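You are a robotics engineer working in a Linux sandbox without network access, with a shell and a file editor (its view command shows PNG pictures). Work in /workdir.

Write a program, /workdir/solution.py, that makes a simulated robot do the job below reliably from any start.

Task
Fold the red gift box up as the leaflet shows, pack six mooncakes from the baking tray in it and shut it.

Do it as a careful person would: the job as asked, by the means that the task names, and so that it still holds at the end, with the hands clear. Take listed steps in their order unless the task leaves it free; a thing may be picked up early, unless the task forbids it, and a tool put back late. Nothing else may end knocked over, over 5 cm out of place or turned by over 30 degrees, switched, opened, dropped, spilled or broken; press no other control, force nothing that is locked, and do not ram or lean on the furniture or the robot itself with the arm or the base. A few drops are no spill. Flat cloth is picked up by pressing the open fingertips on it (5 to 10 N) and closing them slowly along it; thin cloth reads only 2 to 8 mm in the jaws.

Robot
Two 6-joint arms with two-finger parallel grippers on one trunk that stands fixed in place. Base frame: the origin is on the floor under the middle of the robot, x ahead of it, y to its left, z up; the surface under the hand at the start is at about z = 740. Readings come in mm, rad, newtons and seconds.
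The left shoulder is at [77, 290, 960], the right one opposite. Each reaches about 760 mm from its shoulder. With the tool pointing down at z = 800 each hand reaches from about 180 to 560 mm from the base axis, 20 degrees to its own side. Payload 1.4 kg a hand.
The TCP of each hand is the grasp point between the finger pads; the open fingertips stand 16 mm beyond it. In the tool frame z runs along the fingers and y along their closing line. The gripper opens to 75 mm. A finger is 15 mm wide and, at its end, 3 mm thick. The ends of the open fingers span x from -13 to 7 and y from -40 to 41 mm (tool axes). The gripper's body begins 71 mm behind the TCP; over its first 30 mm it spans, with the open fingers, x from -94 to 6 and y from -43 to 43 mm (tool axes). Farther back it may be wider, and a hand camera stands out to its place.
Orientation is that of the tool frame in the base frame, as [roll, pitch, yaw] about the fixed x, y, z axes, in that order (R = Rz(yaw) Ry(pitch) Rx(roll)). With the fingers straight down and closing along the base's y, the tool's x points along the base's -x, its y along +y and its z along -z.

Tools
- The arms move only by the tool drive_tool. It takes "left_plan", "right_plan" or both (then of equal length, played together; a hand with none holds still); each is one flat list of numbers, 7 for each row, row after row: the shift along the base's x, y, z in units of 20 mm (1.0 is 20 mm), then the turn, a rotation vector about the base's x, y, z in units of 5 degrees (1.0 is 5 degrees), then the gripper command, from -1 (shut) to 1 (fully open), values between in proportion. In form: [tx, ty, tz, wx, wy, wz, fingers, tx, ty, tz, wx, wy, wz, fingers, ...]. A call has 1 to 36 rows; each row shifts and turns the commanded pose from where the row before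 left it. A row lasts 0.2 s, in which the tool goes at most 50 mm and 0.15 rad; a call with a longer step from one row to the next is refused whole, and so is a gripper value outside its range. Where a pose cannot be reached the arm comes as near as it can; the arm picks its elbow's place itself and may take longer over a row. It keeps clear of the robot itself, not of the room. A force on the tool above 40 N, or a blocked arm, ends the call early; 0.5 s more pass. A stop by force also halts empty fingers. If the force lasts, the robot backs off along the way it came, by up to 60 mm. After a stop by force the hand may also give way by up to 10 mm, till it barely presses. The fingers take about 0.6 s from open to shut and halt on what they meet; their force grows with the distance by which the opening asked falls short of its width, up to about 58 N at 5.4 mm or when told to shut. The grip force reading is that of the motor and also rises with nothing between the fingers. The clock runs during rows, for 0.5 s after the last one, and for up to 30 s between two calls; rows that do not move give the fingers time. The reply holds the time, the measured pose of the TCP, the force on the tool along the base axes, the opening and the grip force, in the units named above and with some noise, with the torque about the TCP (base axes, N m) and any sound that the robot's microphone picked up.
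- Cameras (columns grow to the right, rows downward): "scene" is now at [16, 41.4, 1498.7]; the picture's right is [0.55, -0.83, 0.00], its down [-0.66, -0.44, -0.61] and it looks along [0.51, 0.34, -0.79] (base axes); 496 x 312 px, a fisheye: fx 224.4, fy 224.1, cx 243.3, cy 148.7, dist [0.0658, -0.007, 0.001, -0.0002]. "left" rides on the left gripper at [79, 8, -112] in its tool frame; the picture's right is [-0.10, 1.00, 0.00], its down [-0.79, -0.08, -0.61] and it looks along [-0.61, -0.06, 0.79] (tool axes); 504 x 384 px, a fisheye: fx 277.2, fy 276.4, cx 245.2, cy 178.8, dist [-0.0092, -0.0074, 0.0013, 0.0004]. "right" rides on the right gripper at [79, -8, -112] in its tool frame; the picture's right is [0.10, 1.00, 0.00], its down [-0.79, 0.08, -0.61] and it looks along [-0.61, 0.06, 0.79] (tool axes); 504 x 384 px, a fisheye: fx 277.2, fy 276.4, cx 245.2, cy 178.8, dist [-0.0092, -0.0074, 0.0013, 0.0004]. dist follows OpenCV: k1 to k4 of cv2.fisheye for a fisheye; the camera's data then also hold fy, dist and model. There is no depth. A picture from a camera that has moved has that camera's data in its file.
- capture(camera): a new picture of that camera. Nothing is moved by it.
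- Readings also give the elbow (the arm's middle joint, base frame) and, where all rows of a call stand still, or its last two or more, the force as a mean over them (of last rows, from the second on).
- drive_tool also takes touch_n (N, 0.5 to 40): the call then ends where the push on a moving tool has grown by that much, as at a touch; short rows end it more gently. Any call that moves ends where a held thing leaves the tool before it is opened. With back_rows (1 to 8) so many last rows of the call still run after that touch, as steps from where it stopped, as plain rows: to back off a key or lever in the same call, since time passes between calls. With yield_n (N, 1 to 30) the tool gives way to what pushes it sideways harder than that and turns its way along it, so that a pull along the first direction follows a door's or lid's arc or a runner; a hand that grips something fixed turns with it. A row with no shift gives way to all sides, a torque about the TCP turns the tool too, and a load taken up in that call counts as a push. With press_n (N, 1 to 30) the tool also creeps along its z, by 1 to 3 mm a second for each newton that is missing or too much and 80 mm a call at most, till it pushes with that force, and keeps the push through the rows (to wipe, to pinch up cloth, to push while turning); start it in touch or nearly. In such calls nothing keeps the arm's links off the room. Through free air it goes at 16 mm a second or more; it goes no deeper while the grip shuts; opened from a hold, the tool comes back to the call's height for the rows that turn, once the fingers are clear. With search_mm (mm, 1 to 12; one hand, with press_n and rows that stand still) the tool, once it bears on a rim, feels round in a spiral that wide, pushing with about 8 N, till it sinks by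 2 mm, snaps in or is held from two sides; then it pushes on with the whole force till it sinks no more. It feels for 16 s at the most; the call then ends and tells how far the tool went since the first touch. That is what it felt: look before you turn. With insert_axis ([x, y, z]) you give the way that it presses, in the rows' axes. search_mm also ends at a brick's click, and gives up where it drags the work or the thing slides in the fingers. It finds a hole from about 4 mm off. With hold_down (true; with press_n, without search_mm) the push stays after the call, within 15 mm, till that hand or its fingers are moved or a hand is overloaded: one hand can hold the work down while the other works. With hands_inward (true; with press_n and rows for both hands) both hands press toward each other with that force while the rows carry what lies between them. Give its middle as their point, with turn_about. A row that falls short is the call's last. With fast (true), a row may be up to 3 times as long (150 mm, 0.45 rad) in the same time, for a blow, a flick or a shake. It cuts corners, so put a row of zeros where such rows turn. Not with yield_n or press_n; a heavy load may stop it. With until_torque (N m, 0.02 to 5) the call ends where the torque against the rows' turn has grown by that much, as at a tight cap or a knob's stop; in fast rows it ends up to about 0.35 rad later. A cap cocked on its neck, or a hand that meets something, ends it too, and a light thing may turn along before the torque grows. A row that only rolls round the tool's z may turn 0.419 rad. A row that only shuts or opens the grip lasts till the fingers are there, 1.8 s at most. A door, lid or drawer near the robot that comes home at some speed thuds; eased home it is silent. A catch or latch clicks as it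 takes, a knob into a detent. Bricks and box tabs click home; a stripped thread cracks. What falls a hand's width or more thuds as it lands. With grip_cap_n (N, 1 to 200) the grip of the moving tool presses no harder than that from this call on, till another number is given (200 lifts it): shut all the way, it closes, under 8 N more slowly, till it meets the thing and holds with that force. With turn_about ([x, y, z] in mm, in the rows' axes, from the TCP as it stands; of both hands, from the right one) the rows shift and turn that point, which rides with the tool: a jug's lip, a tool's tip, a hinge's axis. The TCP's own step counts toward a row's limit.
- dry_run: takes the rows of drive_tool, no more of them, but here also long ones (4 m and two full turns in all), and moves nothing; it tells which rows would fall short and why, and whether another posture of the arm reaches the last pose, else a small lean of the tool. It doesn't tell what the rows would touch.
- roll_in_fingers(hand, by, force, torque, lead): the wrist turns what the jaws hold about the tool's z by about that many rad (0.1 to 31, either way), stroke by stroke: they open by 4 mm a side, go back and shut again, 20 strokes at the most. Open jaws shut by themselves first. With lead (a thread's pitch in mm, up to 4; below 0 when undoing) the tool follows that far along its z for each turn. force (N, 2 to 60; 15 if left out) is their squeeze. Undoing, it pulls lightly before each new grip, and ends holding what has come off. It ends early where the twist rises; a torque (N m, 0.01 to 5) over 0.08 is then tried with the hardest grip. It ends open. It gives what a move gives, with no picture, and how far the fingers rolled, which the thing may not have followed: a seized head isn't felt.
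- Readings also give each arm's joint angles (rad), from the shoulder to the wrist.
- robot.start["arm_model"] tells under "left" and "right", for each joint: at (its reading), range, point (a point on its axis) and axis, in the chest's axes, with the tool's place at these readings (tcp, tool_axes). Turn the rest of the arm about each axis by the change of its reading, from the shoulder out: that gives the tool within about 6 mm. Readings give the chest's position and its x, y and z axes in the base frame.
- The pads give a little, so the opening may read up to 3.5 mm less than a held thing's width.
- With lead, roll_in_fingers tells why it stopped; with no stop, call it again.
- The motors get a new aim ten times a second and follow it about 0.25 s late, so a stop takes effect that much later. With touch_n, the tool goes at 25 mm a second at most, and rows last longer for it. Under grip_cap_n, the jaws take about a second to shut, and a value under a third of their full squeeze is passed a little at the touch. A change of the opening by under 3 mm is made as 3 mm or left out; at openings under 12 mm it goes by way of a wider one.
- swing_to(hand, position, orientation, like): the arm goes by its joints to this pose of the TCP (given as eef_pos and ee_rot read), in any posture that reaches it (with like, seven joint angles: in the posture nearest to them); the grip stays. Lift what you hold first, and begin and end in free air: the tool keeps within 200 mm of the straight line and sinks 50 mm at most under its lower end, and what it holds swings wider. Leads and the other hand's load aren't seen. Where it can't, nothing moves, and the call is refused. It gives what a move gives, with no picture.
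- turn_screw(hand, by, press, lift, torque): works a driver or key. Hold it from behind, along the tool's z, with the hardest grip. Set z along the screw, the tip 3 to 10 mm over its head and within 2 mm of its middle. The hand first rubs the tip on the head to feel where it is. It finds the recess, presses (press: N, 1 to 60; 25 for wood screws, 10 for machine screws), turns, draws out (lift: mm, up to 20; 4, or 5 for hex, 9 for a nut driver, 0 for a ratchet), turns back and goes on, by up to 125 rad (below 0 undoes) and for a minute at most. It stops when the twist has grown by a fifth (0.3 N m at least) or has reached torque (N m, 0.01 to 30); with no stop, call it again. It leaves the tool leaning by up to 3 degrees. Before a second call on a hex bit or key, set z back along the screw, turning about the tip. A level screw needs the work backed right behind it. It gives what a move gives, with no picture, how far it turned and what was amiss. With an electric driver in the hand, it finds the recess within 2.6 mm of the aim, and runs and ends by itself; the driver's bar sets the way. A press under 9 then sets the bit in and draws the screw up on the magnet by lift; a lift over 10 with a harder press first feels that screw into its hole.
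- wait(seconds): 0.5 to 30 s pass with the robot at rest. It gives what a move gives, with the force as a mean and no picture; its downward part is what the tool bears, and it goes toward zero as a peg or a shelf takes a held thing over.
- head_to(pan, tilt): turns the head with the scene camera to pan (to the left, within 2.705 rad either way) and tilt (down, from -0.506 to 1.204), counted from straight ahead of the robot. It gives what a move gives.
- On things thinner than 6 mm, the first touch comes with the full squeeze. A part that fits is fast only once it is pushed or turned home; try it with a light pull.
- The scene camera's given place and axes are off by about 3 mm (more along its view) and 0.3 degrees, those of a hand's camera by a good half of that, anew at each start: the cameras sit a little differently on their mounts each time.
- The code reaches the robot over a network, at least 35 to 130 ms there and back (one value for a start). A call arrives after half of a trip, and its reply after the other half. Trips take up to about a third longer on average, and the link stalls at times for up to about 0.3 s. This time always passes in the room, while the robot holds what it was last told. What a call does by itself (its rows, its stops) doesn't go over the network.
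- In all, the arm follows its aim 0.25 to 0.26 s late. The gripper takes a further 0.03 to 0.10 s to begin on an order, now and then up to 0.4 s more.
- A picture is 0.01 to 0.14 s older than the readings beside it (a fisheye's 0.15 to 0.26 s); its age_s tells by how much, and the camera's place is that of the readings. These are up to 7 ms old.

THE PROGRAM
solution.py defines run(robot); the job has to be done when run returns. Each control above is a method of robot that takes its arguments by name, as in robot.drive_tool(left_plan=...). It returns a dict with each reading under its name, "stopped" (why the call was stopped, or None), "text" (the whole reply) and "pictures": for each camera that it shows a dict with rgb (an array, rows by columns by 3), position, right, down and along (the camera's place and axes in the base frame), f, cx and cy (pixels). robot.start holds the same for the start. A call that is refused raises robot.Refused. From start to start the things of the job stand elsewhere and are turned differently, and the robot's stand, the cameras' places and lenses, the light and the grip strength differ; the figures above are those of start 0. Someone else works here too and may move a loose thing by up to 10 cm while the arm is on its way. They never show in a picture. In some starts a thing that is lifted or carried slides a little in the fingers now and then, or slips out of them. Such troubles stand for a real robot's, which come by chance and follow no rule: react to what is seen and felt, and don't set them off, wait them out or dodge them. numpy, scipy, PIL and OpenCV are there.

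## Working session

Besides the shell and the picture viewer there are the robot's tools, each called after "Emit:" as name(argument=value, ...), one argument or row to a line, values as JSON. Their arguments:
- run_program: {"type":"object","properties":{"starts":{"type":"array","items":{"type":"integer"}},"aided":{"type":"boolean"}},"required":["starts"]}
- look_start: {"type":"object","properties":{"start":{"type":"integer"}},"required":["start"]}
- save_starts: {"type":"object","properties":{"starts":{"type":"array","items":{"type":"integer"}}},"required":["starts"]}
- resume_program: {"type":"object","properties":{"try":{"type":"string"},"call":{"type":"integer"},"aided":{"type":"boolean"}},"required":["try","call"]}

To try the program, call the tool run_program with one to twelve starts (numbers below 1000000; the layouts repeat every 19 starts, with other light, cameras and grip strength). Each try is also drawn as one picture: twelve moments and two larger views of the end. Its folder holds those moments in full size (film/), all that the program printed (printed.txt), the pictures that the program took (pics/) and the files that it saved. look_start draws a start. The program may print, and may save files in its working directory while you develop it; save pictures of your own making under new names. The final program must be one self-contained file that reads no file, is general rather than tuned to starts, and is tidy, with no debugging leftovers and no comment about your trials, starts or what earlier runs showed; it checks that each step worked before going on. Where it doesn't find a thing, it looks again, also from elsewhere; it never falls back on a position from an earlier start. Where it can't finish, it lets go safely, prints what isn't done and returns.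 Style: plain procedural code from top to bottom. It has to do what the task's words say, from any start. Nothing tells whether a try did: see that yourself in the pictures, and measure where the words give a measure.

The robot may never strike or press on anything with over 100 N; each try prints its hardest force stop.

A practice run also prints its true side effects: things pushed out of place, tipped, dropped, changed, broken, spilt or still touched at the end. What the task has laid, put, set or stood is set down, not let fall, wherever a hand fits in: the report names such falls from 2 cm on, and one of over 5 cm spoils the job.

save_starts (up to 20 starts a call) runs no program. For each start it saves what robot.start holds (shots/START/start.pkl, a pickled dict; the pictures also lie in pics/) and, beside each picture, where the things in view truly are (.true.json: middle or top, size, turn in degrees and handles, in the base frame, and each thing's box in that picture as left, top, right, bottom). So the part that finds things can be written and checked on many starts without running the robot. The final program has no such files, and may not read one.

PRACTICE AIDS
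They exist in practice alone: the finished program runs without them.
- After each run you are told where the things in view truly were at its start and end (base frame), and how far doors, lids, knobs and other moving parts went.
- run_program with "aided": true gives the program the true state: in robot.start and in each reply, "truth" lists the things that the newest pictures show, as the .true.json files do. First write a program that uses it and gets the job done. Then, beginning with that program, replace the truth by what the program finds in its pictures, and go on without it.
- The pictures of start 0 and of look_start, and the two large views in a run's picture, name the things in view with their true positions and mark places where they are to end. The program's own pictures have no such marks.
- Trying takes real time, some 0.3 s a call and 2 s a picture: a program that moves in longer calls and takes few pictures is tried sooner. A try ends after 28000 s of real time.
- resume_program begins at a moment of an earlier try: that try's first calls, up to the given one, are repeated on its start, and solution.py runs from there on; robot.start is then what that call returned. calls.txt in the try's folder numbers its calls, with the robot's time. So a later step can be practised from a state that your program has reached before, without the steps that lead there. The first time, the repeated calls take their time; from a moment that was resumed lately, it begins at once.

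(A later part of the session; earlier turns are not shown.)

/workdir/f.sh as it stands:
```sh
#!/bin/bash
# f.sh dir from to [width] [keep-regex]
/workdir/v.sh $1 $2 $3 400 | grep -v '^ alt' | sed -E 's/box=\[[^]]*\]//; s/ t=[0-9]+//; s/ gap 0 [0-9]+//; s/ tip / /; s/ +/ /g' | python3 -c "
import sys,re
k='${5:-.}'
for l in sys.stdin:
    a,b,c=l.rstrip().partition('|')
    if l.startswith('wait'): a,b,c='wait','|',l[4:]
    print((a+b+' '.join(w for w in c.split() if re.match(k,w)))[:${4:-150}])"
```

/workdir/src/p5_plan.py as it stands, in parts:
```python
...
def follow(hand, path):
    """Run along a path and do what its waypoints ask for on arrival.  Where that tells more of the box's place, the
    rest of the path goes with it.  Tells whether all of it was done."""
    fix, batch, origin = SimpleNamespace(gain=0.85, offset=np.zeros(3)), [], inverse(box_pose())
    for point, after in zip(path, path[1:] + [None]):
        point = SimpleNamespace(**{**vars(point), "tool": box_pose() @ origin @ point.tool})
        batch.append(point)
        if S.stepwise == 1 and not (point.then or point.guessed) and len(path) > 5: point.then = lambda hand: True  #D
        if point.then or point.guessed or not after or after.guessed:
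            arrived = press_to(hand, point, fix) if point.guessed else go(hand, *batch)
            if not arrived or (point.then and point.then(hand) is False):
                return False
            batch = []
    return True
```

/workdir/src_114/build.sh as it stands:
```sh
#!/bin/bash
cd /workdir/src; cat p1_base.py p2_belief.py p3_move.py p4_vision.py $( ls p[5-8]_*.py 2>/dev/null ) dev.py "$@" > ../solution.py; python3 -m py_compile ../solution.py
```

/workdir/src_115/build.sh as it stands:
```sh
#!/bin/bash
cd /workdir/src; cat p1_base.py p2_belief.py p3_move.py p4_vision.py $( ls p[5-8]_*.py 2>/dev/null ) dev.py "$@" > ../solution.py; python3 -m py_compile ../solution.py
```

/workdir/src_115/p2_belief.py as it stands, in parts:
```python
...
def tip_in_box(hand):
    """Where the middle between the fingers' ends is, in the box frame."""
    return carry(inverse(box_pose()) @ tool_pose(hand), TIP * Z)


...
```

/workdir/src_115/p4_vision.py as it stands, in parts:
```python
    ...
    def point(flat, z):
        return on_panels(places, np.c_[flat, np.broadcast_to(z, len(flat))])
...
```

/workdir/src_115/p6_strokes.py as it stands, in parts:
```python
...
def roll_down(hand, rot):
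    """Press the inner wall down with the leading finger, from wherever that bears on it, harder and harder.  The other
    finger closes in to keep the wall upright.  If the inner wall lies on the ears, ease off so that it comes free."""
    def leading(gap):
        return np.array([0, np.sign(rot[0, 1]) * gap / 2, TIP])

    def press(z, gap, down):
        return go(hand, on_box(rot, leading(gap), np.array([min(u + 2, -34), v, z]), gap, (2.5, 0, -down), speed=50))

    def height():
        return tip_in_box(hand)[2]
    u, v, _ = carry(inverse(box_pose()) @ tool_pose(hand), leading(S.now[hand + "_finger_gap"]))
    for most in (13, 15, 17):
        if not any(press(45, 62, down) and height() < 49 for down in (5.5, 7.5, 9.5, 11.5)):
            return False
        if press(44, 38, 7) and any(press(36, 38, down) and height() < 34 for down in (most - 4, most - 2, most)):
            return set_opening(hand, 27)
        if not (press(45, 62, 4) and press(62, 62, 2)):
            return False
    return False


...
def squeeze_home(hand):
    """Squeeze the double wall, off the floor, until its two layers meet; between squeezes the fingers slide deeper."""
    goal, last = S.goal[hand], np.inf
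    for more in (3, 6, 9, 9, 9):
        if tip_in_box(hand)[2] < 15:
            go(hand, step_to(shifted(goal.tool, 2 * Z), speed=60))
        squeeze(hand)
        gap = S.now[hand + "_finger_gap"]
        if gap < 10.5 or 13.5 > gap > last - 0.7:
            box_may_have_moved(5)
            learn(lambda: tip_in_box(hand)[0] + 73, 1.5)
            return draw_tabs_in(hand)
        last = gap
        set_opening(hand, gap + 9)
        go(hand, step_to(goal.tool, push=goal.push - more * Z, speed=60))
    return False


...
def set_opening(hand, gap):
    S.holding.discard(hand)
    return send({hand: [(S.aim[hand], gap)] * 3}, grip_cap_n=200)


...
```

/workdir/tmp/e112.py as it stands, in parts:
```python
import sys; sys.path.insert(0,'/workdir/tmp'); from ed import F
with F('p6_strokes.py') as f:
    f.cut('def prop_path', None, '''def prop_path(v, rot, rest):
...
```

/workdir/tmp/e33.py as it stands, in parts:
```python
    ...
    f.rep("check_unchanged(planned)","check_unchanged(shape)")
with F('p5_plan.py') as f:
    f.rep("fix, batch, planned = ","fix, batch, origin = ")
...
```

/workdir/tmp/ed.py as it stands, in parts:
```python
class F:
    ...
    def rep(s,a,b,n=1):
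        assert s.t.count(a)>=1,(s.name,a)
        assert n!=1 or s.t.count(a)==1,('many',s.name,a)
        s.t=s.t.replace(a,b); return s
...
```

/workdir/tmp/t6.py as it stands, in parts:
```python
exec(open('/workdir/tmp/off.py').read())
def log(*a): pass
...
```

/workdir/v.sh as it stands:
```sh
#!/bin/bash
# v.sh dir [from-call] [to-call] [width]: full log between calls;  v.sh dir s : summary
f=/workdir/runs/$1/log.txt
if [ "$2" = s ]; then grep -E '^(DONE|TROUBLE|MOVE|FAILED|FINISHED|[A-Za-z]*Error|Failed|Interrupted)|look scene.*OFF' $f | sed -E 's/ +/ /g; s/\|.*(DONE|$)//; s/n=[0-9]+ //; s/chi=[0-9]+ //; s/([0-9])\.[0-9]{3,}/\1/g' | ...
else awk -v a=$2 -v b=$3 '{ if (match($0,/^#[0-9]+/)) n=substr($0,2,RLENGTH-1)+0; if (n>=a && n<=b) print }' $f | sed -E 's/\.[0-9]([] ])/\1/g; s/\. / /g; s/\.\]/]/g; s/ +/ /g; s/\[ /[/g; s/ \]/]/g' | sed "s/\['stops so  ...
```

```bash
cd /workdir; ./s.sh 115_start106 280 440 | cut -c1-200; ./f.sh 115_start106 338 428 175 'front|top|inner' | grep -v "^#3[6-7][0-9] l\|wait" | cut -c1-175 | head -90
```

```text
#289 sfw | rs=89 front=31 
#301 rfwoe | ls=84 rs=77 front=43 top=47 ~top=-1/47
#357 rfwoe !phm@362 |  ~top=-3/45 ~inner=49/2
#364 rfwoe !swcs@425 un | ls=90 rs=72 top=30 inner=16 ~top=-4/30 ~inner=46/16
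#440 rfwoe click, click | rs=90 rfe=90 front=89 top=86 inner=93 
FINISHED
#338 r [-86 -38 11] e [-20 -10 -0] [90, 84, 60, 90, 90, 90, 90] F [-3 -1 15] gap 34 8 |front=49 top=72 inner=16
#339 r [-87 -38 11] e [-20 -10 -0] [] F [-3 -2 16] gap 34 8 |front=50 top=72 inner=16
#340 r [-86 -38 12] e [-20 -10 -1] [] F [0 0 2] gap 33 2 |front=52 top=71 inner=15
#341 r [-71 -36 34] e [-4 -8 20] [] F [0 -1 8] gap 3 17 |top=12 front=91 inner=-5
#342 r [-72 -36 34] e [-4 -8 20] [] F [-0 -0 7] gap 3 16 |top=12 front=91 inner=-5
#343 r [-72 -36 34] e [-4 -8 20] [] F [-0 -0 8] gap 3 17 |top=12 front=91 inner=-5
#344 r [-72 -35 34] e [0 0 26] [] F [-2 -1 11] gap 3 16 |top=11 front=90 inner=-5
#345 r [-78 -37 27] e [-5 -1 19] [] F [-1 -0 8] gap 25 4 |top=47 front=68 inner=6
#346 r [-85 -38 23] e [-12 -10 0] [90, 84, 96, 90, 90, 90, 90] F [-2 -1 4] gap 24 1 |top=54 front=61 inner=7
#347 r [-74 -33 35] e [-1 -5 12] [90, 84, 96, 90, 90, 90, 90] F [0 0 4] gap 2 53 |top=7 front=91 inner=-3
#348 r [-74 -33 35] e [-1 -5 12] [90, 84, 96, 90, 90, 90, 90] F [1 -0 4] gap 2 13 |top=7 front=91 inner=-3
#349 r [-74 -33 36] e [0 -0 28] [] F [2 1 13] gap 2 12 |top=7 front=90 inner=-3
#350 r [-74 -33 30] e [-0 0 22] [] F [-0 -0 9] gap 24 4 |top=37 front=77 inner=3
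#351 r [-80 -32 58] e [-7 -4 -9] [90, 84, 96, 90, 90, 90, 90] F [-0 0 -3] gap 27 0 |inner=2 top=35 front=64
#352 r [-84 -32 61] e [-11 -4 -7] [90, 84, 96, 90, 90, 90, 90] F [-1 -1 -0] gap 4 0 |inner=-3 top=32 front=72
#353 r [-120 -39 7] e [-47 -11 -46] [90, 84, 96, 90, 90, 90, 90] F [-1 5 9] gap 4 3 |inner=11 top=91 front=0
#355 r [-92 -29 69] e [-19 -1 -15] [90, 84, 96, 90, 90, 90, 90] F [-5 -1 -3] gap 3 1 |inner=-1 top=40 front=60
#356 l [-13 104 101] e [-1 1 -1] [] F [-0 0 -1] gap 50 0 |inner=2 top=47 front=43
#358 r [-246 -441 242] e [-3 -0 0] [] F [1 -1 1] gap 74 0 |front=26 top=45
#359 l [-52 265 246] e [-0 1 1] [] F [-1 0 -1] gap 74 0 |top=45 front=26
#357 look right n=104 ok=0.57 chi=10 mis=6916 box [427 176 18] err [-6 3 1] OFF front=49/43 top=-1/47 |top=47 front=43
===== rolling the front wall over the ears
PLAN 0 lock r z[0 0 -0]x[0 -0 -0] hold ('left side', (-10, 118)) z[0 0 -1]x[-1 0 0]
TROUBLE a panel has moved
===== rolling the front wall over the ears
 place [405 170 35] 5 19.0
PLAN 0 lock r z[0 0 -0]x[-0 -0 -0] hold ('left side', (-10, 118)) z[0 0 -1]x[-1 0 -0]
#378 r [-177 -44 105] e [0 -2 0] [] F [-2 -0 0] gap 40 0 |
#381 r [-160 -16 54] e [4 1 4] [29, 0, 48] F [-4 -2 0] gap 40 0 |inner=2 top=48 front=26
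#382 r [-126 -19 72] e [15 8 6] [44, 0, 48] F [-3 -0 2] gap 40 0 |inner=2 top=53 front=47
#383 r [-133 -28 62] e [8 4 0] [44, 0, 48] F [-4 -1 0] gap 40 0 |inner=3 top=55 front=41
#384 r [-121 -31 71] e [-0 1 -2] [60, 0, 48] F [-5 -2 -0] gap 40 0 |inner=3 top=55 front=51
#385 r [-103 -31 77] e [-4 -1 -3] [75, 0, 48] F [-6 -2 -0] gap 40 0 |inner=3 top=55 front=64
#386 r [-81 -29 79] e [-4 -0 -2] [90, 0, 48] F [-10 -4 0] gap 40 0 |inner=5 top=65 front=71
#387 r [-70 -29 73] e [4 -1 -2] [90, 15, 48] F [-1 0 2] gap 52 0 |inner=7 top=71 front=79
#388 r [-69 -27 62] e [7 -0 -3] [90, 30, 48] F [4 2 2] gap 62 0 |inner=10 top=82 front=79
#389 r [-72 -27 56] e [4 0 0] [90, 45, 48] F [-3 -2 4] gap 62 0 |inner=12 top=90 front=76
#390 r [-72 -26 52] e [5 1 5] [90, 60, 48] F [4 2 8] gap 62 0 |top=92 inner=16 front=76
#391 r [-73 -26 50] e [8 2 10] [90, 75, 48] F [-3 -3 7] gap 62 0 |top=90 inner=18 front=76
#392 r [-73 -26 50] e [7 3 9] [90, 75, 48] F [0 -1 8] gap 62 0 |top=90 inner=18 front=76
#393 r [-74 -26 50] e [7 4 9] [90, 75, 48] F [-3 -1 7] gap 62 1 |top=89 inner=20 front=76
#394 r [-70 -28 50] e [1 -2 5] [] F [-8 -4 6] gap 61 0 |top=89 inner=20 front=76
#395 r [-70 -28 50] e [1 -1 5] [] F [-3 -1 10] gap 61 0 |top=88 inner=21 front=76
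#396 r [-69 -27 50] e [1 -1 5] [] F [-2 -0 9] gap 61 0 |top=87 inner=23 front=76
#397 r [-64 -27 44] e [7 -1 -0] [] F [-1 -0 9] gap 62 0 |top=83 inner=28 front=85
#398 r [-57 -27 41] e [2 -1 -2] [] F [-8 -2 6] gap 40 8 |top=74 inner=42 front=88
#399 r [-57 -27 41] e [2 -1 5] [] F [-4 -1 10] gap 40 7 |top=74 inner=42 front=89
#400 r [-57 -27 40] e [2 -1 4] [] F [-4 -1 12] gap 39 4 |top=73 inner=46 front=89
#401 r [-57 -27 39] e [2 -0 3] [] F [-0 1 13] gap 38 0 |top=72 inner=50 front=89
#402 r [-68 -35 18] e [3 -9 -26] [] F [0 -0 -2] gap 62 0 |front=63 top=50 inner=22
#403 r [-66 -33 46] e [4 -6 -15] [] F [-2 -0 -2] gap 62 0 |inner=22 top=50 front=65
#404 r [-75 -38 26] e [-3 -11 -18] [] F [-6 -2 2] gap 62 1 |front=51 top=50 inner=22
#405 r [-80 -39 21] e [-21 -13 -22] [] F [-9 -3 2] gap 38 1 |front=61 top=49 inner=22
#406 r [-81 -39 18] e [-22 -13 -18] [] F [-2 0 3] gap 38 1 |front=60 top=50 inner=22
#407 r [-85 -40 17] e [-25 -14 -18] [] F [-6 -1 5] gap 29 15 |front=60 top=46 inner=27
#408 r [-86 -38 17] e [-20 -10 5] [90, 84, 60, 90, 90, 90, 90] F [0 -0 17] gap 29 16 |front=58 top=46 inner=27
#409 r [-86 -38 18] e [-20 -10 6] [90, 84, 60, 90, 90, 90, 90] F [-0 1 20] gap 28 45 |front=59 top=37 inner=35
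#410 r [-88 -40 4] e [-21 -12 -7] [90, 84, 60, 90, 90, 90, 90] F [0 0 0] gap 38 3 stopped in row 1 (right hand): the force on the tool passed its limit at 48 N (the readings a
#411 r [-87 -40 6] e [-20 -12 -5] [] F [1 1 14] gap 36 52 |front=53 inner=46
#412 r [-74 -38 32] e [-7 -10 18] [] F [1 0 6] gap 2 52 |top=1 front=90
#413 r [-74 -38 32] e [-7 -10 18] [] F [-1 -1 4] gap 2 52 |top=1 front=90
#414 r [-73 -39 32] e [-7 -10 18] [] F [-1 -1 5] gap 2 52 |top=1 front=90
#415 r [-73 -38 32] e [-7 -10 18] [] F [-1 -0 7] gap 2 12 |top=1 front=90
#416 r [-72 -38 32] e [0 -0 24] [] F [-3 -1 9] gap 2 13 |top=1 front=90
#417 r [-73 -37 30] e [0 1 22] [] F [-1 -1 6] gap 24 1 |top=17 front=76 inner=11
#418 r [-82 -35 26] e [-9 -7 3] [90, 84, 96, 90, 90, 90, 90] F [1 1 3] gap 27 1 |top=30 front=63 inner=16
#419 r [-74 -31 35] e [-1 -3 12] [90, 84, 96, 90, 90, 90, 90] F [0 -1 3] gap 2 52 |top=1 front=89 inner=2
#420 r [-74 -31 34] e [-1 -3 11] [90, 84, 96, 90, 90, 90, 90] F [-3 -3 2] gap 2 12 |top=1 front=89 inner=3
#421 r [-75 -31 34] e [-0 -0 26] [] F [-3 -2 11] gap 2 13 |top=1 front=89
#422 r [-78 -32 28] e [-3 -0 20] [] F [-3 -1 8] gap 24 3 |top=27 front=71 inner=16
#423 r [-79 -30 61] e [-6 -2 -6] [90, 84, 96, 90, 90, 90, 90] F [-1 -1 -1] gap 27 0 |inner=16 top=27 front=64
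#424 r [-82 -31 64] e [-9 -3 -3] [90, 84, 96, 90, 90, 90, 90] F [0 0 -0] gap 4 1 |inner=5 top=18 front=73
#425 r [-117 -38 7] e [-44 -10 -46] [90, 84, 96, 90, 90, 90, 90] F [5 3 2] gap 5 5 stopped in row 7 (right hand): the force on the tool passed its limit at 40 N (the readings 
TROUBLE a stroke was cut short
#426 l [-9 106 18] e 0 F [0 0 -0] gap 14 0 |inner=27 top=72 front=1
#427 l [-20 107 84] e [0 2 -2] [] F [1 -0 -2] gap 14 0 |inner=27 top=72 front=1
#428 l [-71 268 242] e [-0 -0 -2] [] F [0 -0 -0] gap 74 0 |inner=27 top=72 front=1
```

```bash
cd /workdir/src; grep -h "gap [0-9.]* 5[0-9]" ../runs/11[45]_start*/log.txt | grep " r tip \[ *-[67]" | sed -E 's/.* gap ([0-9]+)\..*/\1/' | sort -n | uniq -c | tr '\n' ';'; cat > /tmp/e5.py <<'EOF'
import sys; sys.path.insert(0,'/workdir/tmp')
from ed import F
with F('p6_strokes.py') as f:
    f.rep("""            return set_opening(hand, 27)
""","""            return tip_in_box(hand)[0] > -78 and set_opening(hand, 27)
""")
    f.rep('''    """Squeeze the double wall, off the floor, until its two layers meet; between squeezes the fingers slide deeper."""''',
 '''    """Squeeze the double wall, off the floor, until its two layers meet; between squeezes the fingers slide deeper.
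    Tells whether they did, and were not a single layer."""''')
    f.rep("""        if gap < 10.5 or 13.5 > gap > last - 0.7:
""","""        if gap < 5:
            break
        if gap < 10.5 or 13.5 > gap > last - 0.7:
""")
with F('p5_plan.py') as f:
    f.rep("(point.then and point.then(hand) is False)","(point.then and point.then(hand) in (False,))")
EOF
sed -i 's/^with F(.p5_plan.py.).*$//; s/^    f.rep("(point.then and.*$//' /tmp/e5.py; python3 /tmp/e5.py; sed -i 's/return tip_in_box(hand)\[0\] > -78 and set_opening(hand, 27)/return bool(tip_in_box(hand)[0] > -78) and set_opening(hand, 27)/' p6_strokes.py; ./build.sh; cd ..; cp -r src src_117
```

```text
      5 2;     26 8;     10 9;      1 10;
```

Emit:
run_program(
  starts=[107,108,109,110,111,112,113,115,121,122,123,124],
  aided=true,
)

```text
start 107: the program ran to its end; ended at 1461 s after 676 calls; force stops 0; side effects: none; picture: runs/117_start107/film.png
truly, at the start (base frame, mm): red gift box middle [353.0, 246.0, 741.0], turned -50.0 degrees; mooncake middle [661.0, 79.0, 756.0], turned -141.0 degrees; red gift box inside top [354.0, 247.0, 743.0], turned -50.0 degrees; mooncake middle [548.0, 80.0, 756.0], turned 168.0 degrees; mooncake middle [491.0, 24.0, 756.0], turned 134.0 degrees; mooncake middle [547.0, -33.0, 756.0], turned 151.0 degrees; mooncake middle [604.0, 23.0, 756.0], turned -175.0 degrees; mooncake middle [605.0, 136.0, 756.0], turned -158.0 degrees; red gift box front wall middle [276.0, 180.0, 741.0], turned to -0.0 degrees (shut 90.0, open 0.0); red gift box wall top middle [255.0, 162.0, 741.0], turned to -0.0 degrees (shut 90.0, open 0.0); red gift box inner wall middle [234.0, 144.0, 741.0], turned to -0.0 degrees (shut 90.0, open 0.0); red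 gift box left side middle [271.0, 342.0, 741.0], turned to 0.0 degrees (shut 90.0, open 0.0); red gift box right side middle [435.0, 150.0, 741.0], turned to 0.0 degrees (shut 90.0, open 0.0); red gift box back wall middle [430.0, 312.0, 741.0], turned to -0.0 degrees (shut 90.0, open 0.0); red gift box left front ear middle [193.0, 275.0, 741.0], turned to -0.0 degrees (shut 90.0, open 0.0); red gift box right front ear middle [357.0, 84.0, 741.0], turned to -0.0 degrees (shut 90.0, open 0.0)
truly, at the end (base frame, mm): red gift box inside top [351.0, 131.0, 743.0], turned -47.0 degrees; red gift box left side middle [281.0, 204.0, 766.0], turned to 89.9 degrees (shut 90.0, open 0.0); red gift box left lid wing middle [288.0, 201.0, 769.0], turned to 99.7 degrees (shut 90.0, open 0.0); red gift box back wall middle [406.0, 182.0, 766.0], turned to 89.5 degrees (shut 90.0, open 0.0); red gift box lid middle [354.0, 133.0, 787.0], turned to 93.2 degrees (shut 90.0, open 0.0); gift box leaflet middle [363.0, 757.0, 873.0], turned -33.0 degrees; red gift box wall top middle [295.0, 80.0, 791.0], turned to 82.2 degrees (shut 90.0, open 0.0); red gift box inner wall middle [298.0, 82.0, 767.0], turned to 96.9 degrees (shut 90.0, open 0.0); red gift box lid flap middle [301.0, 85.0, 764.0], turned to 86.9 degrees (shut 90.0, open 0.0); red gift box front wall middle [293.0, 78.0, 766.0], turned to 89.5 degrees (shut 90.0, open 0.0); red gift box right lid wing middle [415.0, 63.0, 769.0], turned to 102.7 degrees (shut 90.0, open 0.0); red gift box right side middle [418.0, 55.0, 766.0], turned to 89.5 degrees (shut 90.0, open 0.0)
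truly, parts that move: red gift box front wall turns from 90 (shut) to 0 (open) degrees: -0 at the start, -0 to 91.2 on the way, 89.5 at the end; red gift box wall top turns from 90 (shut) to 0 (open) degrees: -0 at the start, -0 to 97.3 on the way, 82.2 at the end; red gift box inner wall turns from 90 (shut) to 0 (open) degrees: -0 at the start, -0 to 108.1 on the way, 96.9 at the end; red gift box left side turns from 90 (shut) to 0 (open) degrees: 0 at the start, 0 to 147.1 on the way, 89.9 at the end; red gift box right side turns from 90 (shut) to 0 (open) degrees: 0 at the start, 0 to 138.9 on the way, 89.5 at the end; red gift box back wall turns from 90 (shut) to 0 (open) degrees: -0 at the start, -1.4 to 90.5 on the way, 89.5 at the end; red gift box left front ear turns from 90 (shut) to 0 (open) degrees: -0 at the start, -29.8 to 149.2 on the way, 89.6 at the end; red gift box right front ear turns from 90 (shut) to 0 (open) degrees: -0 at the start, -9.1 to 145.6 on the way, 89.7 at the end

start 108: the program ran to its end; ended at 1388 s after 622 calls; force stops 0; side effects: none; picture: runs/117_start108/film.png
truly, at the start (base frame, mm): red gift box middle [252.0, 163.0, 741.0], turned -54.0 degrees; mooncake middle [496.0, -74.0, 756.0], turned -81.0 degrees; red gift box inside top [254.0, 164.0, 743.0], turned -54.0 degrees; mooncake middle [443.0, -133.0, 756.0], turned -98.0 degrees; mooncake middle [503.0, -187.0, 756.0], turned -132.0 degrees; mooncake middle [383.0, -80.0, 756.0], turned -64.0 degrees; mooncake middle [556.0, -127.0, 756.0], turned -115.0 degrees; mooncake middle [437.0, -20.0, 756.0], turned -47.0 degrees; red gift box back wall middle [335.0, 222.0, 741.0], turned to -0.0 degrees (shut 90.0, open 0.0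); red gift box right side middle [326.0, 60.0, 741.0], turned to 0.0 degrees (shut 90.0, open 0.0); red gift box right back ear middle [408.0, 119.0, 741.0], turned to 0.0 degrees (shut 90.0, open 0.0); red gift box front wall middle [170.0, 104.0, 741.0], turned to -0.0 degrees (shut 90.0, open 0.0); red gift box right front ear middle [243.0, 1.0, 741.0], turned to -0.0 degrees (shut 90.0, open 0.0); red gift box wall top middle [148.0, 88.0, 741.0], turned to -0.0 degrees (shut 90.0, open 0.0); red gift box left side middle [179.0, 265.0, 741.0], turned to 0.0 degrees (shut 90.0, open 0.0); red gift box lid middle [413.0, 278.0, 741.0], turned to 0.0 degrees (shut 90.0, open 0.0)
truly, at the end (base frame, mm): red gift box inside top [360.0, 131.0, 743.0], turned -48.0 degrees; red gift box left side middle [291.0, 205.0, 766.0], turned to 90.3 degrees (shut 90.0, open 0.0); red gift box left lid wing middle [299.0, 201.0, 769.0], turned to 101.1 degrees (shut 90.0, open 0.0); gift box leaflet middle [282.0, 681.0, 873.0], turned -57.0 degrees; red gift box back wall middle [416.0, 181.0, 766.0], turned to 89.7 degrees (shut 90.0, open 0.0); red gift box lid middle [363.0, 133.0, 787.0], turned to 92.9 degrees (shut 90.0, open 0.0); baking tray middle [472.0, -109.0, 746.0], turned 48.0 degrees; red gift box wall top middle [304.0, 81.0, 791.0], turned to 81.6 degrees (shut 90.0, open 0.0); red gift box inner wall middle [307.0, 83.0, 767.0], turned to 97.5 degrees (shut 90.0, open 0.0); red gift box lid flap middle [309.0, 86.0, 764.0], turned to 87.2 degrees (shut 90.0, open 0.0); red gift box front wall middle [301.0, 79.0, 766.0], turned to 89.5 degrees (shut 90.0, open 0.0); red gift box right lid wing middle [424.0, 61.0, 768.0], turned to 95.9 degrees (shut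 90.0, open 0.0)
truly, parts that move: red gift box back wall turns from 90 (shut) to 0 (open) degrees: -0 at the start, -1.3 to 90.5 on the way, 89.7 at the end; red gift box right side turns from 90 (shut) to 0 (open) degrees: 0 at the start, 0 to 141.5 on the way, 89.5 at the end; red gift box right back ear turns from 90 (shut) to 0 (open) degrees: 0 at the start, -14.4 to 151.7 on the way, 89.6 at the end; red gift box front wall turns from 90 (shut) to 0 (open) degrees: -0 at the start, -0 to 90.8 on the way, 89.5 at the end; red gift box right front ear turns from 90 (shut) to 0 (open) degrees: -0 at the start, -14.5 to 147.7 on the way, 89.6 at the end; red gift box wall top turns from 90 (shut) to 0 (open) degrees: -0 at the start, -0 to 98 on the way, 81.6 at the end; red gift box left side turns from 90 (shut) to 0 (open) degrees: 0 at the start, 0 to 143.2 on the way, 90.3 at the end; red gift box lid turns from 90 (shut) to 0 (open) degrees: 0 at the start, -0.8 to 92.9 on the way, 92.9 at the end

start 109: the program ran to its end; ended at 1674 s after 710 calls; force stops 0; side effects: none; picture: runs/117_start109/film.png
truly, at the start (base frame, mm): red gift box middle [370.0, 162.0, 741.0], turned -115.0 degrees; mooncake middle [307.0, -108.0, 756.0], turned 87.0 degrees; red gift box inside top [372.0, 161.0, 743.0], turned -115.0 degrees; mooncake middle [467.0, -116.0, 756.0], turned 155.0 degrees; mooncake middle [387.0, -112.0, 756.0], turned 121.0 degrees; mooncake middle [463.0, -196.0, 756.0], turned 172.0 degrees; mooncake middle [303.0, -188.0, 756.0], turned 104.0 degrees; mooncake middle [383.0, -192.0, 756.0], turned 138.0 degrees; red gift box right front ear middle [224.0, 91.0, 741.0], turned to -0.0 degrees (shut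 90.0, open 0.0); red gift box right side middle [317.0, 47.0, 741.0], turned to 0.0 degrees (shut 90.0, open 0.0); baking tray middle [385.0, -152.0, 746.0], turned -93.0 degrees; red gift box front wall middle [278.0, 204.0, 741.0], turned to -0.0 degrees (shut 90.0, open 0.0); red gift box wall top middle [253.0, 216.0, 741.0], turned to -0.0 degrees (shut 90.0, open 0.0); red gift box inner wall middle [228.0, 228.0, 741.0], turned to -0.0 degrees (shut 90.0, open 0.0); red gift box right back ear middle [408.0, 5.0, 741.0], turned to 0.0 degrees (shut 90.0, open 0.0); red gift box back wall middle [462.0, 119.0, 741.0], turned to -0.0 degrees (shut 90.0, open 0.0)
truly, at the end (base frame, mm): red gift box inside top [334.0, 114.0, 743.0], turned -46.0 degrees; baking tray middle [385.0, -152.0, 746.0], turned -93.0 degrees; red gift box left lid wing middle [270.0, 183.0, 769.0], turned to 99.6 degrees (shut 90.0, open 0.0); red gift box left side middle [261.0, 185.0, 766.0], turned to 89.9 degrees (shut 90.0, open 0.0); red gift box back wall middle [388.0, 167.0, 766.0], turned to 87.6 degrees (shut 90.0, open 0.0); yellow t-shirt middle [566.0, -361.0, 752.0], its own corners (two of the hem, then the upper outer ends) [[441.0, -290.0, 742.0], [454.0, -287.0, 752.0], [542.0, -372.0, 756.0], [547.0, -388.0, 745.0]], the middle of its top edge [468.0, -433.0, 749.0], 25% lying open; red gift box lid middle [337.0, 117.0, 787.0], turned to 95.0 degrees (shut 90.0, open 0.0); red gift box wall top middle [280.0, 61.0, 790.0], turned to 91.2 degrees (shut 90.0, open 0.0); red gift box lid flap middle [286.0, 67.0, 764.0], turned to 84.7 degrees (shut 90.0, open 0.0); red gift box inner wall middle [282.0, 64.0, 766.0], turned to 87.9 degrees (shut 90.0, open 0.0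); red gift box front wall middle [277.0, 59.0, 766.0], turned to 89.4 degrees (shut 90.0, open 0.0); red gift box right side middle [403.0, 40.0, 766.0], turned to 90.0 degrees (shut 90.0, open 0.0); red gift box right lid wing middle [401.0, 49.0, 769.0], turned to 100.2 degrees (shut 90.0, open 0.0)
truly, parts that move: red gift box right front ear turns from 90 (shut) to 0 (open) degrees: -0 at the start, -27.5 to 145.5 on the way, 89.6 at the end; red gift box right side turns from 90 (shut) to 0 (open) degrees: 0 at the start, 0 to 146 on the way, 90 at the end; red gift box front wall turns from 90 (shut) to 0 (open) degrees: -0 at the start, -0 to 90.8 on the way, 89.4 at the end; red gift box wall top turns from 90 (shut) to 0 (open) degrees: -0 at the start, -0 to 98.6 on the way, 91.2 at the end; red gift box inner wall turns from 90 (shut) to 0 (open) degrees: -0 at the start, -0 to 110.1 on the way, 87.9 at the end; red gift box right back ear turns from 90 (shut) to 0 (open) degrees: 0 at the start, -27.5 to 150.2 on the way, 89.4 at the end; red gift box back wall turns from 90 (shut) to 0 (open) degrees: -0 at the start, -1.4 to 90.5 on the way, 87.6 at the end; red gift box left front ear turns from 90 (shut) to 0 (open) degrees: -0 at the start, -58.6 to 147.3 on the way, 89.6 at the end
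Broken off while shutting the lid: a stroke was cut short.

start 110: the program ran to its end; ended at 1629 s after 674 calls; force stops 0; side effects: none; picture: runs/117_start110/film.png
truly, at the start (base frame, mm): red gift box middle [295.0, 119.0, 741.0], turned -39.0 degrees; mooncake middle [490.0, -47.0, 756.0], turned 32.0 degrees; red gift box inside top [296.0, 120.0, 743.0], turned -39.0 degrees; mooncake middle [508.0, -225.0, 756.0], turned 117.0 degrees; mooncake middle [423.0, -89.0, 756.0], turned 49.0 degrees; mooncake middle [465.0, -157.0, 756.0], turned 83.0 degrees; mooncake middle [576.0, -182.0, 756.0], turned 100.0 degrees; mooncake middle [533.0, -114.0, 756.0], turned 66.0 degrees; red gift box back wall middle [359.0, 197.0, 741.0], turned to -0.0 degrees (shut 90.0, open 0.0); red gift box front wall middle [231.0, 40.0, 741.0], turned to -0.0 degrees (shut 90.0, open 0.0); red gift box right side middle [393.0, 39.0, 741.0], turned to 0.0 degrees (shut 90.0, open 0.0); red gift box left side middle [197.0, 198.0, 741.0], turned to 0.0 degrees (shut 90.0, open 0.0); red gift box wall top middle [214.0, 18.0, 741.0], turned to -0.0 degrees (shut 90.0, open 0.0); red gift box right back ear middle [456.0, 117.0, 741.0], turned to 0.0 degrees (shut 90.0, open 0.0); red gift box left back ear middle [261.0, 276.0, 741.0], turned to 0.0 degrees (shut 90.0, open 0.0); red gift box right front ear middle [328.0, -40.0, 741.0], turned to -0.0 degrees (shut 90.0, open 0.0)
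truly, at the end (base frame, mm): red gift box middle [323.0, 97.0, 741.0], turned -47.0 degrees; mooncake middle [354.0, 58.0, 755.0], turned -139.0 degrees; red gift box inside top [325.0, 99.0, 743.0], turned -47.0 degrees; mooncake middle [267.0, 125.0, 755.0], turned 168.0 degrees; mooncake middle [312.0, 167.0, 755.0], turned 140.0 degrees; mooncake middle [455.0, 23.0, 758.0], turned 40.0 degrees; mooncake middle [489.0, -44.0, 756.0], turned 31.0 degrees; mooncake middle [419.0, -79.0, 756.0], turned 44.0 degrees; red gift box left lid wing middle [385.0, 283.0, 824.0], turned to 97.2 degrees (shut 90.0, open 0.0); red gift box lid flap middle [499.0, 258.0, 865.0], turned to 60.3 degrees (shut 90.0, open 0.0); gift box leaflet middle [346.0, 661.0, 873.0], turned -42.0 degrees; red gift box left back ear middle [328.0, 202.0, 766.0], turned to 87.8 degrees (shut 90.0, open 0.0); red gift box lid middle [455.0, 218.0, 806.0], turned to -0.8 degrees (shut 90.0, open 0.0); red gift box left side middle [255.0, 172.0, 766.0], turned to 90.2 degrees (shut 90.0, open 0.0); red gift box back wall middle [395.0, 163.0, 755.0], turned to 33.0 degrees (shut 90.0, open 0.0); baking tray middle [499.0, -136.0, 746.0], turned -148.0 degrees
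truly, parts that move: red gift box back wall turns from 90 (shut) to 0 (open) degrees: -0 at the start, -1.4 to 86.5 on the way, 33 at the end; red gift box front wall turns from 90 (shut) to 0 (open) degrees: -0 at the start, -0 to 91.1 on the way, 89.5 at the end; red gift box right side turns from 90 (shut) to 0 (open) degrees: 0 at the start, 0 to 142 on the way, 90.3 at the end; red gift box left side turns from 90 (shut) to 0 (open) degrees: 0 at the start, 0 to 140.6 on the way, 90.2 at the end; red gift box wall top turns from 90 (shut) to 0 (open) degrees: -0 at the start, -0 to 98.1 on the way, 81.2 at the end; red gift box right back ear turns from 90 (shut) to 0 (open) degrees: 0 at the start, -16.3 to 151.2 on the way, 86.2 at the end; red gift box left back ear turns from 90 (shut) to 0 (open) degrees: 0 at the start, -12.5 to 154.6 on the way, 87.8 at the end; red gift box right front ear turns from 90 (shut) to 0 (open) degrees: -0 at the start, -16.4 to 140.3 on the way, 89.6 at the end
Broken off while packing mooncake 1: a stroke was cut short.
Broken off while packing mooncake 3: no pose of the hands fits.
Broken off while packing mooncake 3: the cake has moved.
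Broken off while packing mooncake 3: no pose of the hands fits.
Broken off while packing mooncake 3: no pose of the hands fits.
Broken off while packing mooncake 3: a stroke was cut short.

start 111: the program ran to its end; ended at 1528 s after 667 calls; force stops 0; side effects: none; picture: runs/117_start111/film.png
truly, at the start (base frame, mm): red gift box middle [284.0, 142.0, 741.0], turned -50.0 degrees; mooncake middle [490.0, -178.0, 756.0], turned 152.0 degrees; red gift box inside top [285.0, 143.0, 743.0], turned -50.0 degrees; mooncake middle [546.0, -122.0, 756.0], turned -174.0 degrees; mooncake middle [547.0, -9.0, 756.0], turned -157.0 degrees; mooncake middle [433.0, -121.0, 756.0], turned 135.0 degrees; mooncake middle [603.0, -65.0, 756.0], turned -140.0 degrees; mooncake middle [490.0, -65.0, 756.0], turned 169.0 degrees; red gift box back wall middle [362.0, 207.0, 741.0], turned to -0.0 degrees (shut 90.0, open 0.0); red gift box right back ear middle [442.0, 109.0, 741.0], turned to 0.0 degrees (shut 90.0, open 0.0); red gift box lid middle [436.0, 268.0, 741.0], turned to 0.0 degrees (shut 90.0, open 0.0); red gift box right side middle [364.0, 45.0, 741.0], turned to 0.0 degrees (shut 90.0, open 0.0); red gift box right lid wing middle [512.0, 181.0, 741.0], turned to 0.0 degrees (shut 90.0, open 0.0); red gift box left back ear middle [281.0, 303.0, 741.0], turned to 0.0 degrees (shut 90.0, open 0.0); red gift box left side middle [203.0, 239.0, 741.0], turned to 0.0 degrees (shut 90.0, open 0.0); red gift box front wall middle [206.0, 78.0, 741.0], turned to -0.0 degrees (shut 90.0, open 0.0)
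truly, at the end (base frame, mm): red gift box inside top [354.0, 125.0, 743.0], turned -47.0 degrees; gift box leaflet middle [303.0, 655.0, 873.0], turned -51.0 degrees; red gift box left side middle [284.0, 198.0, 766.0], turned to 90.8 degrees (shut 90.0, open 0.0); red gift box back wall middle [410.0, 177.0, 766.0], turned to 87.6 degrees (shut 90.0, open 0.0); red gift box lid middle [358.0, 129.0, 787.0], turned to 95.0 degrees (shut 90.0, open 0.0); red gift box wall top middle [300.0, 73.0, 791.0], turned to 88.0 degrees (shut 90.0, open 0.0); red gift box lid flap middle [306.0, 79.0, 764.0], turned to 84.7 degrees (shut 90.0, open 0.0); baking tray middle [518.0, -94.0, 746.0], turned -45.0 degrees; red gift box front wall middle [297.0, 71.0, 766.0], turned to 89.4 degrees (shut 90.0, open 0.0); red gift box right lid wing middle [421.0, 59.0, 769.0], turned to 101.1 degrees (shut 90.0, open 0.0); red gift box right side middle [423.0, 50.0, 766.0], turned to 89.9 degrees (shut 90.0, open 0.0)
truly, parts that move: red gift box back wall turns from 90 (shut) to 0 (open) degrees: -0 at the start, -4.3 to 90.5 on the way, 87.6 at the end; red gift box right back ear turns from 90 (shut) to 0 (open) degrees: 0 at the start, -10.9 to 156.4 on the way, 89.4 at the end; red gift box lid turns from 90 (shut) to 0 (open) degrees: 0 at the start, -2 to 95 on the way, 95 at the end; red gift box right side turns from 90 (shut) to 0 (open) degrees: 0 at the start, 0 to 139.8 on the way, 89.9 at the end; red gift box right lid wing turns from 90 (shut) to 0 (open) degrees: 0 at the start, 0 to 171.5 on the way, 101.1 at the end; red gift box left back ear turns from 90 (shut) to 0 (open) degrees: 0 at the start, -50.7 to 151.2 on the way, 89.5 at the end; red gift box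 left side turns from 90 (shut) to 0 (open) degrees: 0 at the start, 0 to 152.3 on the way, 90.8 at the end; red gift box front wall turns from 90 (shut) to 0 (open) degrees: -0 at the start, -0 to 90.9 on the way, 89.4 at the end

start 112: the program ran to its end; ended at 1493 s after 639 calls; force stops 0; side effects: none; picture: runs/117_start112/film.png
truly, at the start (base frame, mm): red gift box middle [395.0, 232.0, 741.0], turned -46.0 degrees; mooncake middle [578.0, 64.0, 756.0], turned -160.0 degrees; red gift box inside top [396.0, 233.0, 743.0], turned -46.0 degrees; mooncake middle [519.0, 10.0, 756.0], turned 166.0 degrees; mooncake middle [573.0, -49.0, 756.0], turned -177.0 degrees; mooncake middle [632.0, 4.0, 756.0], turned -143.0 degrees; mooncake middle [514.0, -103.0, 756.0], turned 149.0 degrees; mooncake middle [460.0, -44.0, 756.0], turned 132.0 degrees; red gift box front wall middle [322.0, 162.0, 741.0], turned to -0.0 degrees (shut 90.0, open 0.0); red gift box wall top middle [301.0, 143.0, 741.0], turned to -0.0 degrees (shut 90.0, open 0.0); red gift box right side middle [482.0, 141.0, 741.0], turned to 0.0 degrees (shut 90.0, open 0.0); red gift box inner wall middle [282.0, 124.0, 741.0], turned to -0.0 degrees (shut 90.0, open 0.0); red gift box back wall middle [468.0, 302.0, 741.0], turned to -0.0 degrees (shut 90.0, open 0.0); red gift box right front ear middle [408.0, 70.0, 741.0], turned to -0.0 degrees (shut 90.0, open 0.0); red gift box left side middle [307.0, 323.0, 741.0], turned to 0.0 degrees (shut 90.0, open 0.0); red gift box left front ear middle [233.0, 252.0, 741.0], turned to -0.0 degrees (shut 90.0, open 0.0)
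truly, at the end (base frame, mm): red gift box inside top [353.0, 130.0, 743.0], turned -47.0 degrees; red gift box left side middle [283.0, 203.0, 766.0], turned to 90.9 degrees (shut 90.0, open 0.0); red gift box back wall middle [409.0, 182.0, 766.0], turned to 87.6 degrees (shut 90.0, open 0.0); red gift box lid middle [357.0, 134.0, 787.0], turned to 95.0 degrees (shut 90.0, open 0.0); gift box leaflet middle [416.0, 707.0, 873.0], turned -40.0 degrees; red gift box wall top middle [299.0, 79.0, 791.0], turned to 85.1 degrees (shut 90.0, open 0.0); red gift box lid flap middle [305.0, 84.0, 764.0], turned to 84.7 degrees (shut 90.0, open 0.0); red gift box inner wall middle [301.0, 81.0, 767.0], turned to 94.0 degrees (shut 90.0, open 0.0); red gift box front wall middle [296.0, 76.0, 766.0], turned to 89.4 degrees (shut 90.0, open 0.0); red gift box right lid wing middle [421.0, 63.0, 768.0], turned to 97.0 degrees (shut 90.0, open 0.0); red gift box right side middle [422.0, 55.0, 766.0], turned to 89.9 degrees (shut 90.0, open 0.0)
truly, parts that move: red gift box front wall turns from 90 (shut) to 0 (open) degrees: -0 at the start, -0 to 90.8 on the way, 89.4 at the end; red gift box wall top turns from 90 (shut) to 0 (open) degrees: -0 at the start, -0 to 98.5 on the way, 85.1 at the end; red gift box right side turns from 90 (shut) to 0 (open) degrees: 0 at the start, 0 to 142.7 on the way, 89.9 at the end; red gift box inner wall turns from 90 (shut) to 0 (open) degrees: -0 at the start, -0 to 109.5 on the way, 94 at the end; red gift box back wall turns from 90 (shut) to 0 (open) degrees: -0 at the start, -5.8 to 90.5 on the way, 87.6 at the end; red gift box right front ear turns from 90 (shut) to 0 (open) degrees: -0 at the start, -18.2 to 147.5 on the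 way, 89.6 at the end; red gift box left side turns from 90 (shut) to 0 (open) degrees: 0 at the start, 0 to 146.6 on the way, 90.9 at the end; red gift box left front ear turns from 90 (shut) to 0 (open) degrees: -0 at the start, -27.9 to 151.7 on the way, 89.6 at the end
Broken off while folding the right back ear in: a stroke was cut short.

start 113: the program ran to its end; ended at 1416 s after 641 calls; force stops 0; side effects: none; picture: runs/117_start113/film.png
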